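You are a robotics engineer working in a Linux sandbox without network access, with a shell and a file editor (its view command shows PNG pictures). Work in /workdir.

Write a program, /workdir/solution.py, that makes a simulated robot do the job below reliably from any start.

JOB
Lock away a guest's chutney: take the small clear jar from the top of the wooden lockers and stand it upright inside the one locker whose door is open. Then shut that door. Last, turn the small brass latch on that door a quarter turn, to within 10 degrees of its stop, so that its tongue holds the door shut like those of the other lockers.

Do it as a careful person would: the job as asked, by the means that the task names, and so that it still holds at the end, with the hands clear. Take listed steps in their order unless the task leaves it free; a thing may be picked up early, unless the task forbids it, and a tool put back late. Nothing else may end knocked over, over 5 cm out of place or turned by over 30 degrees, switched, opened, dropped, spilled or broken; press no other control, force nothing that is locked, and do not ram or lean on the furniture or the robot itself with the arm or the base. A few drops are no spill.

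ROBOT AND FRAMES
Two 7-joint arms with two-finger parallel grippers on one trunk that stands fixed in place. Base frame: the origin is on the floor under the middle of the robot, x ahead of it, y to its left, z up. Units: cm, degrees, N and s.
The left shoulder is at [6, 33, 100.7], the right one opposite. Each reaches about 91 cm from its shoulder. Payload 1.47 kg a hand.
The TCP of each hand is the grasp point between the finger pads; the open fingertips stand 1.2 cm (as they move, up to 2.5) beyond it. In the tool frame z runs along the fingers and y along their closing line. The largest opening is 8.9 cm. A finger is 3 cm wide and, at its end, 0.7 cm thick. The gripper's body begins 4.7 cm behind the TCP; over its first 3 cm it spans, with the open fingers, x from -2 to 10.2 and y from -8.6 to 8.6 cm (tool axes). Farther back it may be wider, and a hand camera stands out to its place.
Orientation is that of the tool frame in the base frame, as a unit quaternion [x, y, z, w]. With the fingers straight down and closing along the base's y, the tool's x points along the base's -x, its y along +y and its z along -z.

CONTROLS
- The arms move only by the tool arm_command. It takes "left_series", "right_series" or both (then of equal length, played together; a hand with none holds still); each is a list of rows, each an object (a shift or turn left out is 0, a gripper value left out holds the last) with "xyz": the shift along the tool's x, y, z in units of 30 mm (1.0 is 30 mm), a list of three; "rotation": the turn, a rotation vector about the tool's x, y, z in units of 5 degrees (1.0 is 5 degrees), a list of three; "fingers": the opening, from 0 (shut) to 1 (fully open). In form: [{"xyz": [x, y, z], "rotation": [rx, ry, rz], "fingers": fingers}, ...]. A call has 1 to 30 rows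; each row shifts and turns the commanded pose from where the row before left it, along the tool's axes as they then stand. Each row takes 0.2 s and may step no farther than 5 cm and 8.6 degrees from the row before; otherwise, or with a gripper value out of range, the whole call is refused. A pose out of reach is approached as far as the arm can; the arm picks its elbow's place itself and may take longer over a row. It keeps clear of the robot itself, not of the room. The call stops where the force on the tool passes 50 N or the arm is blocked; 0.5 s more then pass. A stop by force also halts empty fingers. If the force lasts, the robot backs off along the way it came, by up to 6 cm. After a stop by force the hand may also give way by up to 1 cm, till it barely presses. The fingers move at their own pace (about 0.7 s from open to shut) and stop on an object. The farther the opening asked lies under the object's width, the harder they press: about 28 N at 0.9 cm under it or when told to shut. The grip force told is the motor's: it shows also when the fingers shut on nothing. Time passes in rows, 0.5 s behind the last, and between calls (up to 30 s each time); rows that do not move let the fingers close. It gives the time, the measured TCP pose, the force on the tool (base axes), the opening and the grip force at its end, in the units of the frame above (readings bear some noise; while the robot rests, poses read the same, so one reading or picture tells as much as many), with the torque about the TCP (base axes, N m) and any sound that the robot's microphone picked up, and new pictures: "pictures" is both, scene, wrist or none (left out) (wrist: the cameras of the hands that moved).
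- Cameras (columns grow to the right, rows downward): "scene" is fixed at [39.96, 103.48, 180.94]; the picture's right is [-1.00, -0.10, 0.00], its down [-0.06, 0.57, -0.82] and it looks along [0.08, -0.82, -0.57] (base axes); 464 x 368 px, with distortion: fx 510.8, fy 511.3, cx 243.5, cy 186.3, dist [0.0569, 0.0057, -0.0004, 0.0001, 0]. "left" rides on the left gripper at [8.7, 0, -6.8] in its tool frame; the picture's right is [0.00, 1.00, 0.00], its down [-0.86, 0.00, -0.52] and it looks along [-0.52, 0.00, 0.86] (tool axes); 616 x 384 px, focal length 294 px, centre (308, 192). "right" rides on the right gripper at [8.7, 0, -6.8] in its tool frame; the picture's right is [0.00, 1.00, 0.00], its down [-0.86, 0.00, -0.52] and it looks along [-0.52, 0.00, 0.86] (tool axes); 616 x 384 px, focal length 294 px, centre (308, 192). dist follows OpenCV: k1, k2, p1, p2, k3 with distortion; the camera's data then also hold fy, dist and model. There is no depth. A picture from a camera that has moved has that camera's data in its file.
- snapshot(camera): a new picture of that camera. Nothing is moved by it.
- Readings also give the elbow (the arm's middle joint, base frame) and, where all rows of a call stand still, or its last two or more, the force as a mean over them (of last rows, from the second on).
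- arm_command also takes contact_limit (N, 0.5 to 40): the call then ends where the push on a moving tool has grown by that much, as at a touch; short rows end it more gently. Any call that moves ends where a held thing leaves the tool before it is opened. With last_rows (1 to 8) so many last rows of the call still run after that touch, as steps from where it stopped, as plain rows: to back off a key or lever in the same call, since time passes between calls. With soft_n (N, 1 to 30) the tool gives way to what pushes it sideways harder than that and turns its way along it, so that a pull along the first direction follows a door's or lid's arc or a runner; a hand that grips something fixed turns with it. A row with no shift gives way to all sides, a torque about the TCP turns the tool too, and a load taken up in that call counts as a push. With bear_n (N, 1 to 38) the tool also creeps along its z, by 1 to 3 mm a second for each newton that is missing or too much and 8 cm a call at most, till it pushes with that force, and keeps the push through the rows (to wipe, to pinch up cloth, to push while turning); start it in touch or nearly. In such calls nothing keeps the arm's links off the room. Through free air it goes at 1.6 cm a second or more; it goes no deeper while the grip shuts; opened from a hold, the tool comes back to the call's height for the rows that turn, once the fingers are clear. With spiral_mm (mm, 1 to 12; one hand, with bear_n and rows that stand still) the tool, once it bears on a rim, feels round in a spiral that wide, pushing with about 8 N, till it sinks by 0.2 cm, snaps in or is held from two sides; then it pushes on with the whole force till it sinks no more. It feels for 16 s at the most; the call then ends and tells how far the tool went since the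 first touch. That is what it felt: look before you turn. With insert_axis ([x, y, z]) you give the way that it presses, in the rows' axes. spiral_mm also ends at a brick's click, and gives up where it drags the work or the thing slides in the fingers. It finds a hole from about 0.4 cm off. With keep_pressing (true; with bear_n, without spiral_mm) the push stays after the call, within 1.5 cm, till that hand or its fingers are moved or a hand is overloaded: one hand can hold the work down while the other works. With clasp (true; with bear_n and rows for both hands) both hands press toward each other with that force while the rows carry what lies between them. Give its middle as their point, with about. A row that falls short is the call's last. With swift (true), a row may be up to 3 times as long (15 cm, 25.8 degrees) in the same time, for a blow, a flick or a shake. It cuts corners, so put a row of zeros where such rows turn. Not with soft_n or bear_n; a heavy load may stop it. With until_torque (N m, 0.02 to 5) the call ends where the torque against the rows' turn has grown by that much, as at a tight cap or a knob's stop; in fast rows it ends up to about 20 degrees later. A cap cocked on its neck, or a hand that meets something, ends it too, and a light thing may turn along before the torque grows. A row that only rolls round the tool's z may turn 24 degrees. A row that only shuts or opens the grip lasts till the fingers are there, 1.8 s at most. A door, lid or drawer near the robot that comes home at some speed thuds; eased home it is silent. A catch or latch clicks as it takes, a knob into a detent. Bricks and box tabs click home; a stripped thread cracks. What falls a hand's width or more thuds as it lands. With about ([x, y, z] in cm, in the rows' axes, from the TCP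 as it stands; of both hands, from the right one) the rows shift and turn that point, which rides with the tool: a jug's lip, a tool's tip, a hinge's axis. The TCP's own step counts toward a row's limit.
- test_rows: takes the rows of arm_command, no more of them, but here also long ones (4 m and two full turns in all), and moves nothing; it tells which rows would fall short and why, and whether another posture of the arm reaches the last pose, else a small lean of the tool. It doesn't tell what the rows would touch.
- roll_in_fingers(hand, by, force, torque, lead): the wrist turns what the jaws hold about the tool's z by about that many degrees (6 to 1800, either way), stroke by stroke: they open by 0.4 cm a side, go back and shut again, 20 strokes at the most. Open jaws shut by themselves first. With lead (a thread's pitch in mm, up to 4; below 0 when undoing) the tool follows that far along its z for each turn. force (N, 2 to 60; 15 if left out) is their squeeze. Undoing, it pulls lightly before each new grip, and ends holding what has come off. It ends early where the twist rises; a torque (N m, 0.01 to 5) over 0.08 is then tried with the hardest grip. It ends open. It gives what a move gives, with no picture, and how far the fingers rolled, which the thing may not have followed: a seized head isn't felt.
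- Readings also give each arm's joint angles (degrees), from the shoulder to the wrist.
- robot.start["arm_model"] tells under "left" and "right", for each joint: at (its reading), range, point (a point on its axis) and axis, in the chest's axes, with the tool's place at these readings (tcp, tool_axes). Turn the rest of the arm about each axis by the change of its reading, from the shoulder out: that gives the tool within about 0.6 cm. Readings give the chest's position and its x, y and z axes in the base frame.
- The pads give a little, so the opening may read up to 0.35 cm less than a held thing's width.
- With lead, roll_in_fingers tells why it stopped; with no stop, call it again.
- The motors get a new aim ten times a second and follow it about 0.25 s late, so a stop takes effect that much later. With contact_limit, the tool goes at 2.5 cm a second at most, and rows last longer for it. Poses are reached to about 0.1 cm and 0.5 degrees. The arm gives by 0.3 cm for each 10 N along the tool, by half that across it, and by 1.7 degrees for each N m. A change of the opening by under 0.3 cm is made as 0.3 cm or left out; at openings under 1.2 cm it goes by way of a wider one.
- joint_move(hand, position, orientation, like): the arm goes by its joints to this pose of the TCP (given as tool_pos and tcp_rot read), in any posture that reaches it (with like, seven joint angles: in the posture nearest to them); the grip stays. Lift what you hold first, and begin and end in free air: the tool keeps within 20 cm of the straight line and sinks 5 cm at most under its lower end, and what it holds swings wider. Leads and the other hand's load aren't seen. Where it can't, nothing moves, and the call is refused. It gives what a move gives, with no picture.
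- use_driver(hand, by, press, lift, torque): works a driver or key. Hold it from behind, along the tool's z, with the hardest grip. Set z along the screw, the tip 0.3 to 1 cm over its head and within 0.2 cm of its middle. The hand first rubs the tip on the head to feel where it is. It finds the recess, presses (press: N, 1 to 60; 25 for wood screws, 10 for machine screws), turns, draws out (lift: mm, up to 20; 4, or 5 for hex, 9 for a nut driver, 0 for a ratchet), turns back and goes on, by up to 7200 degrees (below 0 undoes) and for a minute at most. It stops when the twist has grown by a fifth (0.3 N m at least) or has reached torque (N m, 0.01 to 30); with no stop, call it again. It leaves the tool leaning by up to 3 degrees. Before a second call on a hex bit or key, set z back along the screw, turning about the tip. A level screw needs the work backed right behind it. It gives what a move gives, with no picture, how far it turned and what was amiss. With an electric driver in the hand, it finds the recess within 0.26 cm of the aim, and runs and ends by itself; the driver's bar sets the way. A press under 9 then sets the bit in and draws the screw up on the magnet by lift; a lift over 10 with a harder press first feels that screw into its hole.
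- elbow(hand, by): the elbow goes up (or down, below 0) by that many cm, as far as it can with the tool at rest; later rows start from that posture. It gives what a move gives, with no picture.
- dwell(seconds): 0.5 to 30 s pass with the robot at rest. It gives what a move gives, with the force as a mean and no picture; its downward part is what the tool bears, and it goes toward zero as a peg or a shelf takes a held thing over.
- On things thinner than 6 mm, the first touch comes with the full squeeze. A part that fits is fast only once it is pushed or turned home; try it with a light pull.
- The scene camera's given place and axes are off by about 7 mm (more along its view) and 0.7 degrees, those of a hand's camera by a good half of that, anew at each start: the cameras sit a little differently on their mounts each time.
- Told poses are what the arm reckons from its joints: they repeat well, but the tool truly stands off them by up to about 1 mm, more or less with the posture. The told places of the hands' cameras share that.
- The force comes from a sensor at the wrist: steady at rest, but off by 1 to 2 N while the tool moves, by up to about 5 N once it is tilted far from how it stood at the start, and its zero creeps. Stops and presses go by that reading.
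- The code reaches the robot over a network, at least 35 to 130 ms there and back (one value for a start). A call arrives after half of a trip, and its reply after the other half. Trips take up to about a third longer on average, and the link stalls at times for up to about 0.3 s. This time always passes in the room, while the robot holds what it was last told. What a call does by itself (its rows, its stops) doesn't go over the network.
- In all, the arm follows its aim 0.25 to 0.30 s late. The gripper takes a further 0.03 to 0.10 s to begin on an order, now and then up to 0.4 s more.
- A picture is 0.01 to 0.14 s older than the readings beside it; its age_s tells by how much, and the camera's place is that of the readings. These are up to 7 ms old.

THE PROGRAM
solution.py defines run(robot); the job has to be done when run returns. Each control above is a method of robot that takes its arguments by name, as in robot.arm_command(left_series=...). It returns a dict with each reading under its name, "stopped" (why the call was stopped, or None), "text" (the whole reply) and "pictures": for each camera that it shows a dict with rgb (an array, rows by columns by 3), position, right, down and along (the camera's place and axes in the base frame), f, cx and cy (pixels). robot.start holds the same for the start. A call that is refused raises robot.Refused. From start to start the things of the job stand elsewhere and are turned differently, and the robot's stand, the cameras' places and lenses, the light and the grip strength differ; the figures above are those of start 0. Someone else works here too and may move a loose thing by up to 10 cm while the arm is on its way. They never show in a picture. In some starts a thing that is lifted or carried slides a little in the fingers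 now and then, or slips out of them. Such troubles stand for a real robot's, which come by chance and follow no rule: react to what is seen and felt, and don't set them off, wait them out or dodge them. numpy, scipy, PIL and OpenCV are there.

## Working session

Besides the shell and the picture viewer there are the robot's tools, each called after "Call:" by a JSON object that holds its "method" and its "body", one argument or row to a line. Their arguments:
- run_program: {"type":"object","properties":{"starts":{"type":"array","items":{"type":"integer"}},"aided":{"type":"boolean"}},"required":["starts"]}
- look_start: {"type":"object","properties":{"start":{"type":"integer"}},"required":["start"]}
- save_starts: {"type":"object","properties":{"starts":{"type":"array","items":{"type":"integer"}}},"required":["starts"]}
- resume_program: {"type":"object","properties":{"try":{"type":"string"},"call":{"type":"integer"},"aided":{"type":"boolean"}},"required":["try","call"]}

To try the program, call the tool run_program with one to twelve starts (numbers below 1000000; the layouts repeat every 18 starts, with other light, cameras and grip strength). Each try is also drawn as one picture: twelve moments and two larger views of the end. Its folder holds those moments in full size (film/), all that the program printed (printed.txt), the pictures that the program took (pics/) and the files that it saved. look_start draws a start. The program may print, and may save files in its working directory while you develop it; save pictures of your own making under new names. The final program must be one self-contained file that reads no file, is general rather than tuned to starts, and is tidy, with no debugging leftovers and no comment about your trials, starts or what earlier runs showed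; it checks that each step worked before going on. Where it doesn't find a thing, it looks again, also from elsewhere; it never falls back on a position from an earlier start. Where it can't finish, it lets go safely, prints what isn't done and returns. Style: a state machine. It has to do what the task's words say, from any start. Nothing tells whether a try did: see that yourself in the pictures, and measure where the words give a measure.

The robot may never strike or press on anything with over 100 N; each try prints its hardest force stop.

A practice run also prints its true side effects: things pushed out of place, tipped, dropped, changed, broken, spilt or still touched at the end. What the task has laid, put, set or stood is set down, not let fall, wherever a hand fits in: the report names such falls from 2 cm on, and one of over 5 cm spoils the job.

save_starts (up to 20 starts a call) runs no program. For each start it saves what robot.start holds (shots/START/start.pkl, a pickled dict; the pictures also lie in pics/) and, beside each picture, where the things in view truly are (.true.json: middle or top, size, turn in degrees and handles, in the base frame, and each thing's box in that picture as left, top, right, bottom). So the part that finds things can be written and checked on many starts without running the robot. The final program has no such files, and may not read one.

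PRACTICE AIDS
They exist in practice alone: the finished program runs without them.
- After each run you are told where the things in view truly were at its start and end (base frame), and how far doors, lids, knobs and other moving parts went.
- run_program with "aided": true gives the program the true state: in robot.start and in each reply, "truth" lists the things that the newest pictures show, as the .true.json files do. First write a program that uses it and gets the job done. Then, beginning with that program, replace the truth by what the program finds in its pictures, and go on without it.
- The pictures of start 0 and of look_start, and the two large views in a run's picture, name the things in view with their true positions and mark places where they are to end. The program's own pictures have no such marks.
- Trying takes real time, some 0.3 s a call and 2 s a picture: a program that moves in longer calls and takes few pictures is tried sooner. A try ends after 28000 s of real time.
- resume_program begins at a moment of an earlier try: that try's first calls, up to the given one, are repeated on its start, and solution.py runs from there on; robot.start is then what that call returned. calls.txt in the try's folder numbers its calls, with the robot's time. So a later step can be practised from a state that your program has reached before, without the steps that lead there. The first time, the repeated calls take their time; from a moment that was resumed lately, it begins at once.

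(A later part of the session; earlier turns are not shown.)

View /tmp/inside.png

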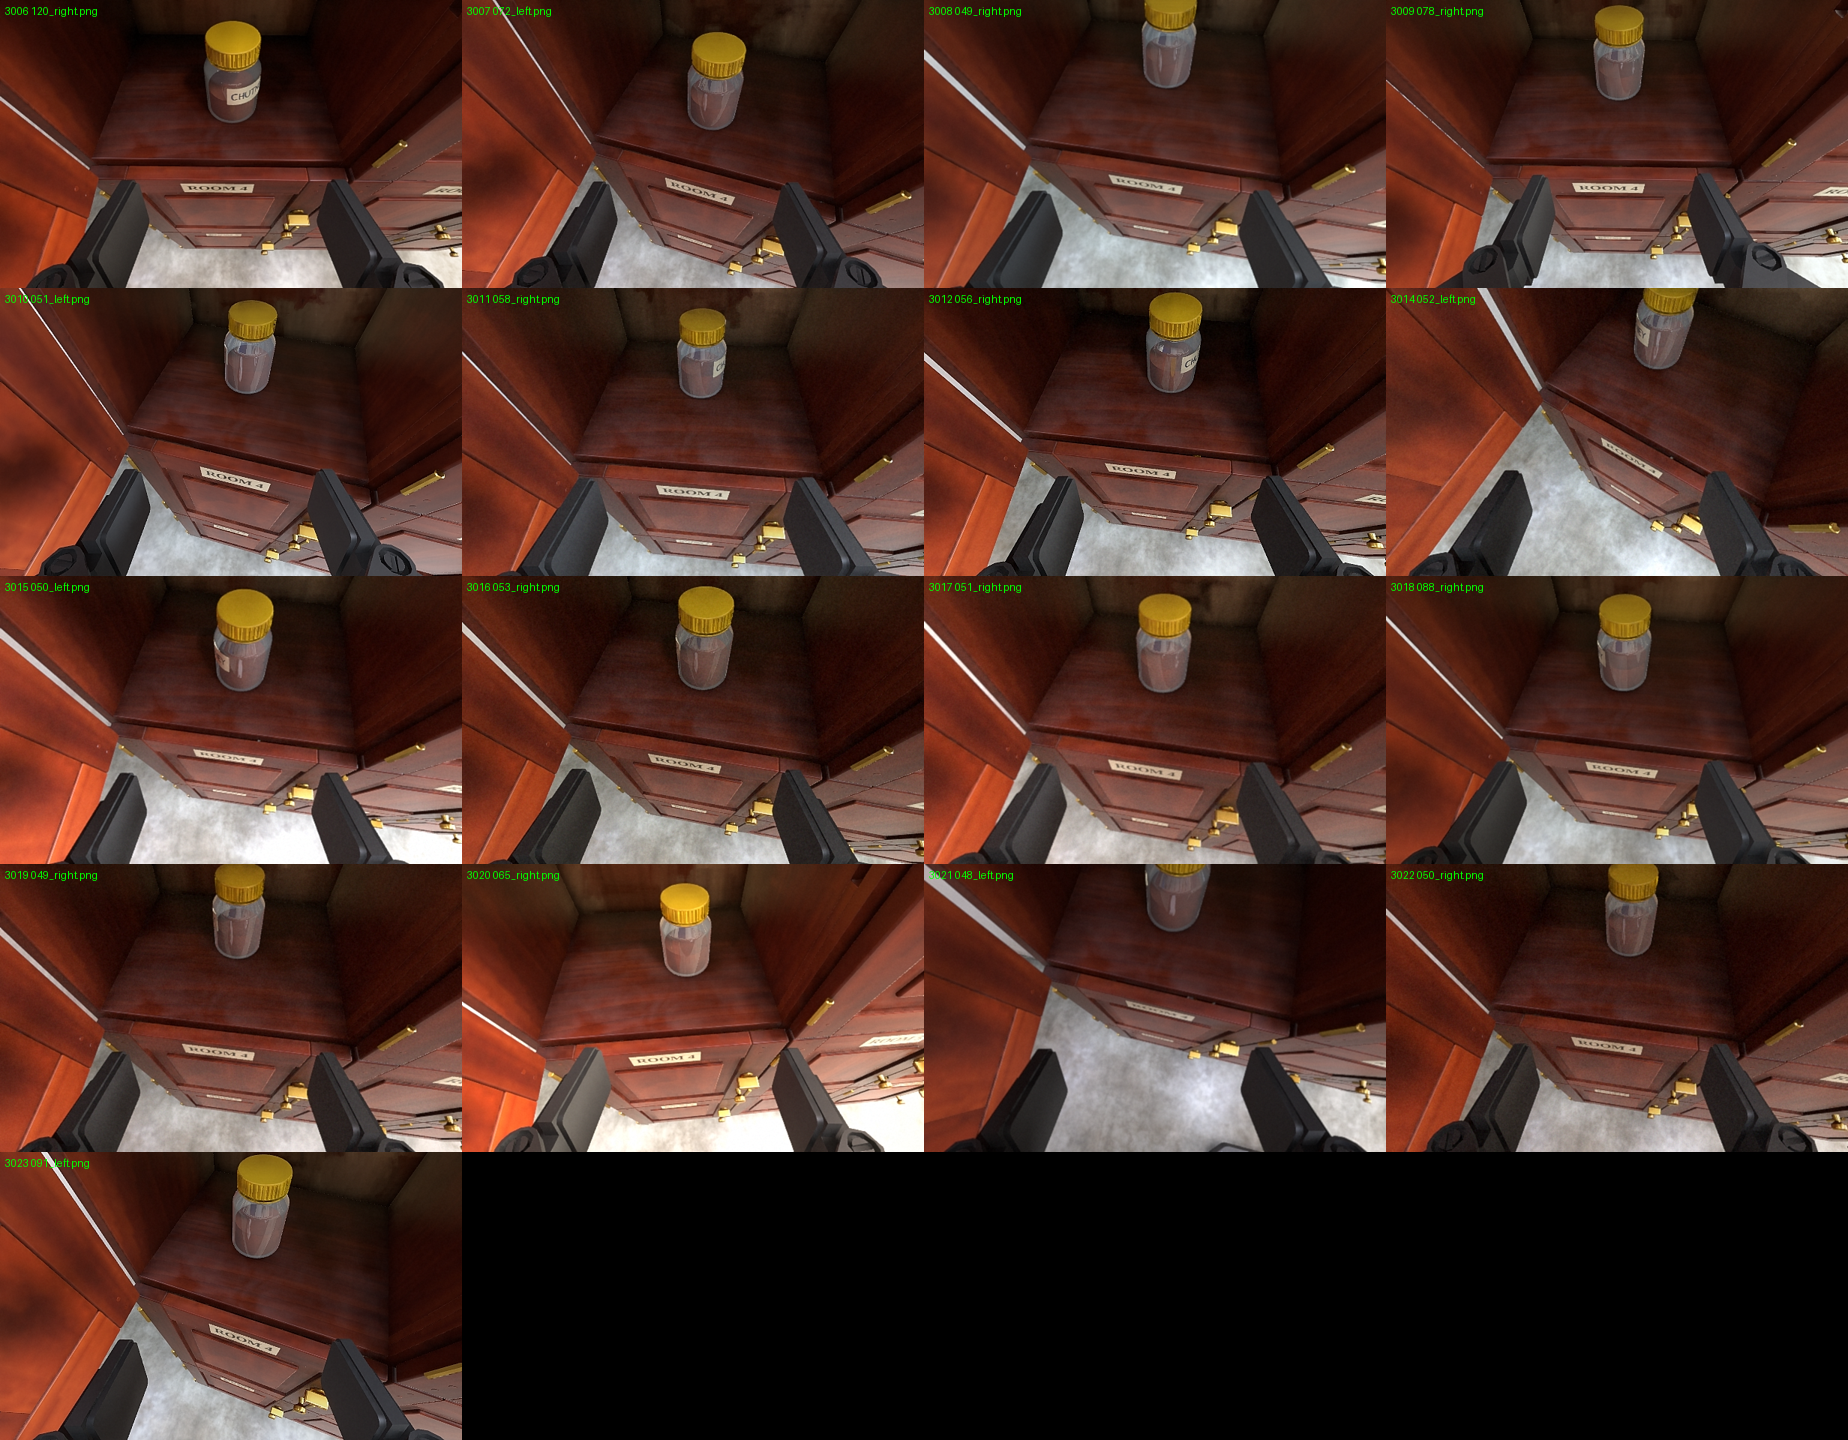

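View /workdir/runs/035_start3023/film.png

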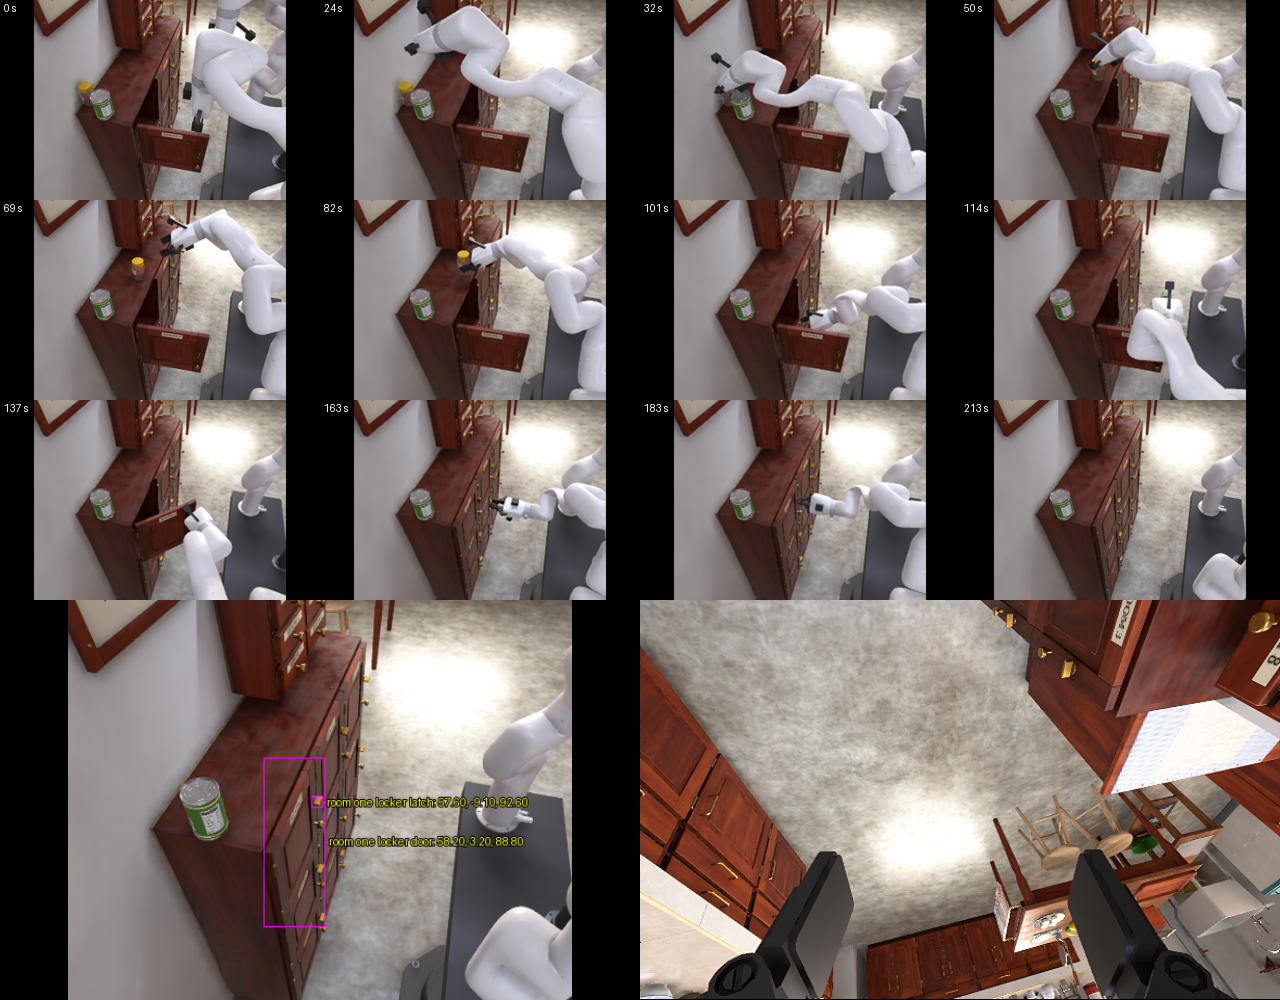

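```bash
cd /workdir; md5sum solution.py runs/035_start3023/solution.py runs/034_start3006/solution.py; python3 -m py_compile solution.py && echo compiles; grep -nE "^(import|from) " solution.py; echo ---; grep -nEi "DBG|truth|open\(|pickle|imread|imwrite|np\.(load|save)|trial|earlier run|layout|todo|debug" solution.py; echo ---; grep -n "print(" solution.py; sed -n 1,25p solution.py
```

```text
17b690c7fb8e32b9b26c6e5289819548  solution.py
17b690c7fb8e32b9b26c6e5289819548  runs/035_start3023/solution.py
17b690c7fb8e32b9b26c6e5289819548  runs/034_start3006/solution.py
compiles
10:from collections import Counter
11:from dataclasses import dataclass, replace
12:from enum import Enum
13:from itertools import product
15:import cv2
16:import numpy as np
17:from scipy.optimize import least_squares
18:from scipy.spatial.transform import Rotation
---
---
1228:                print(f"Giving up trying to {state.value}.")
1234:                print(f"Setback in trying to {state.value}: {mishap}.")
1236:        print("Not done: " + "; ".join(self.to_do) + "." if self.to_do else "Done: the jar is locked away.")
1265:            print("The jar is seen upright neither on the lockers nor in the open one.")
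1488:                print(f"Setback in letting go: {mishap}.")
"""Lock away the chutney: jar into the open locker, door shut, latch turned.

Units are cm, degrees, N and s. The lockers' frame has its origin on the floor under the hinge of
the leftmost doors, X into the lockers, Y to the left as one faces them, and Z up. A hand pose in
that frame is [x, y, z, heading, pitch, roll]: pitch tips the fingers down, and at no roll the
hand's camera is on top.

The file runs from geometry through planning, paths and vision to the controls and the state machine, Job.
"""
from collections import Counter
from dataclasses import dataclass, replace
from enum import Enum
from itertools import product

import cv2
import numpy as np
from scipy.optimize import least_squares
from scipy.spatial.transform import Rotation

HANDS = ("left", "right")
CAMERAS = ("scene", *HANDS)
WIDEST = 8.9
ARM_GIVE = np.array([0.01, 0.01, 0.025])     # cm for each N along the tool's axes, reckoned low
DOOR_PRESS = 6.0                             # N that hold the door against its frame
UP = np.array([0.0, 0.0, 1.0])
```

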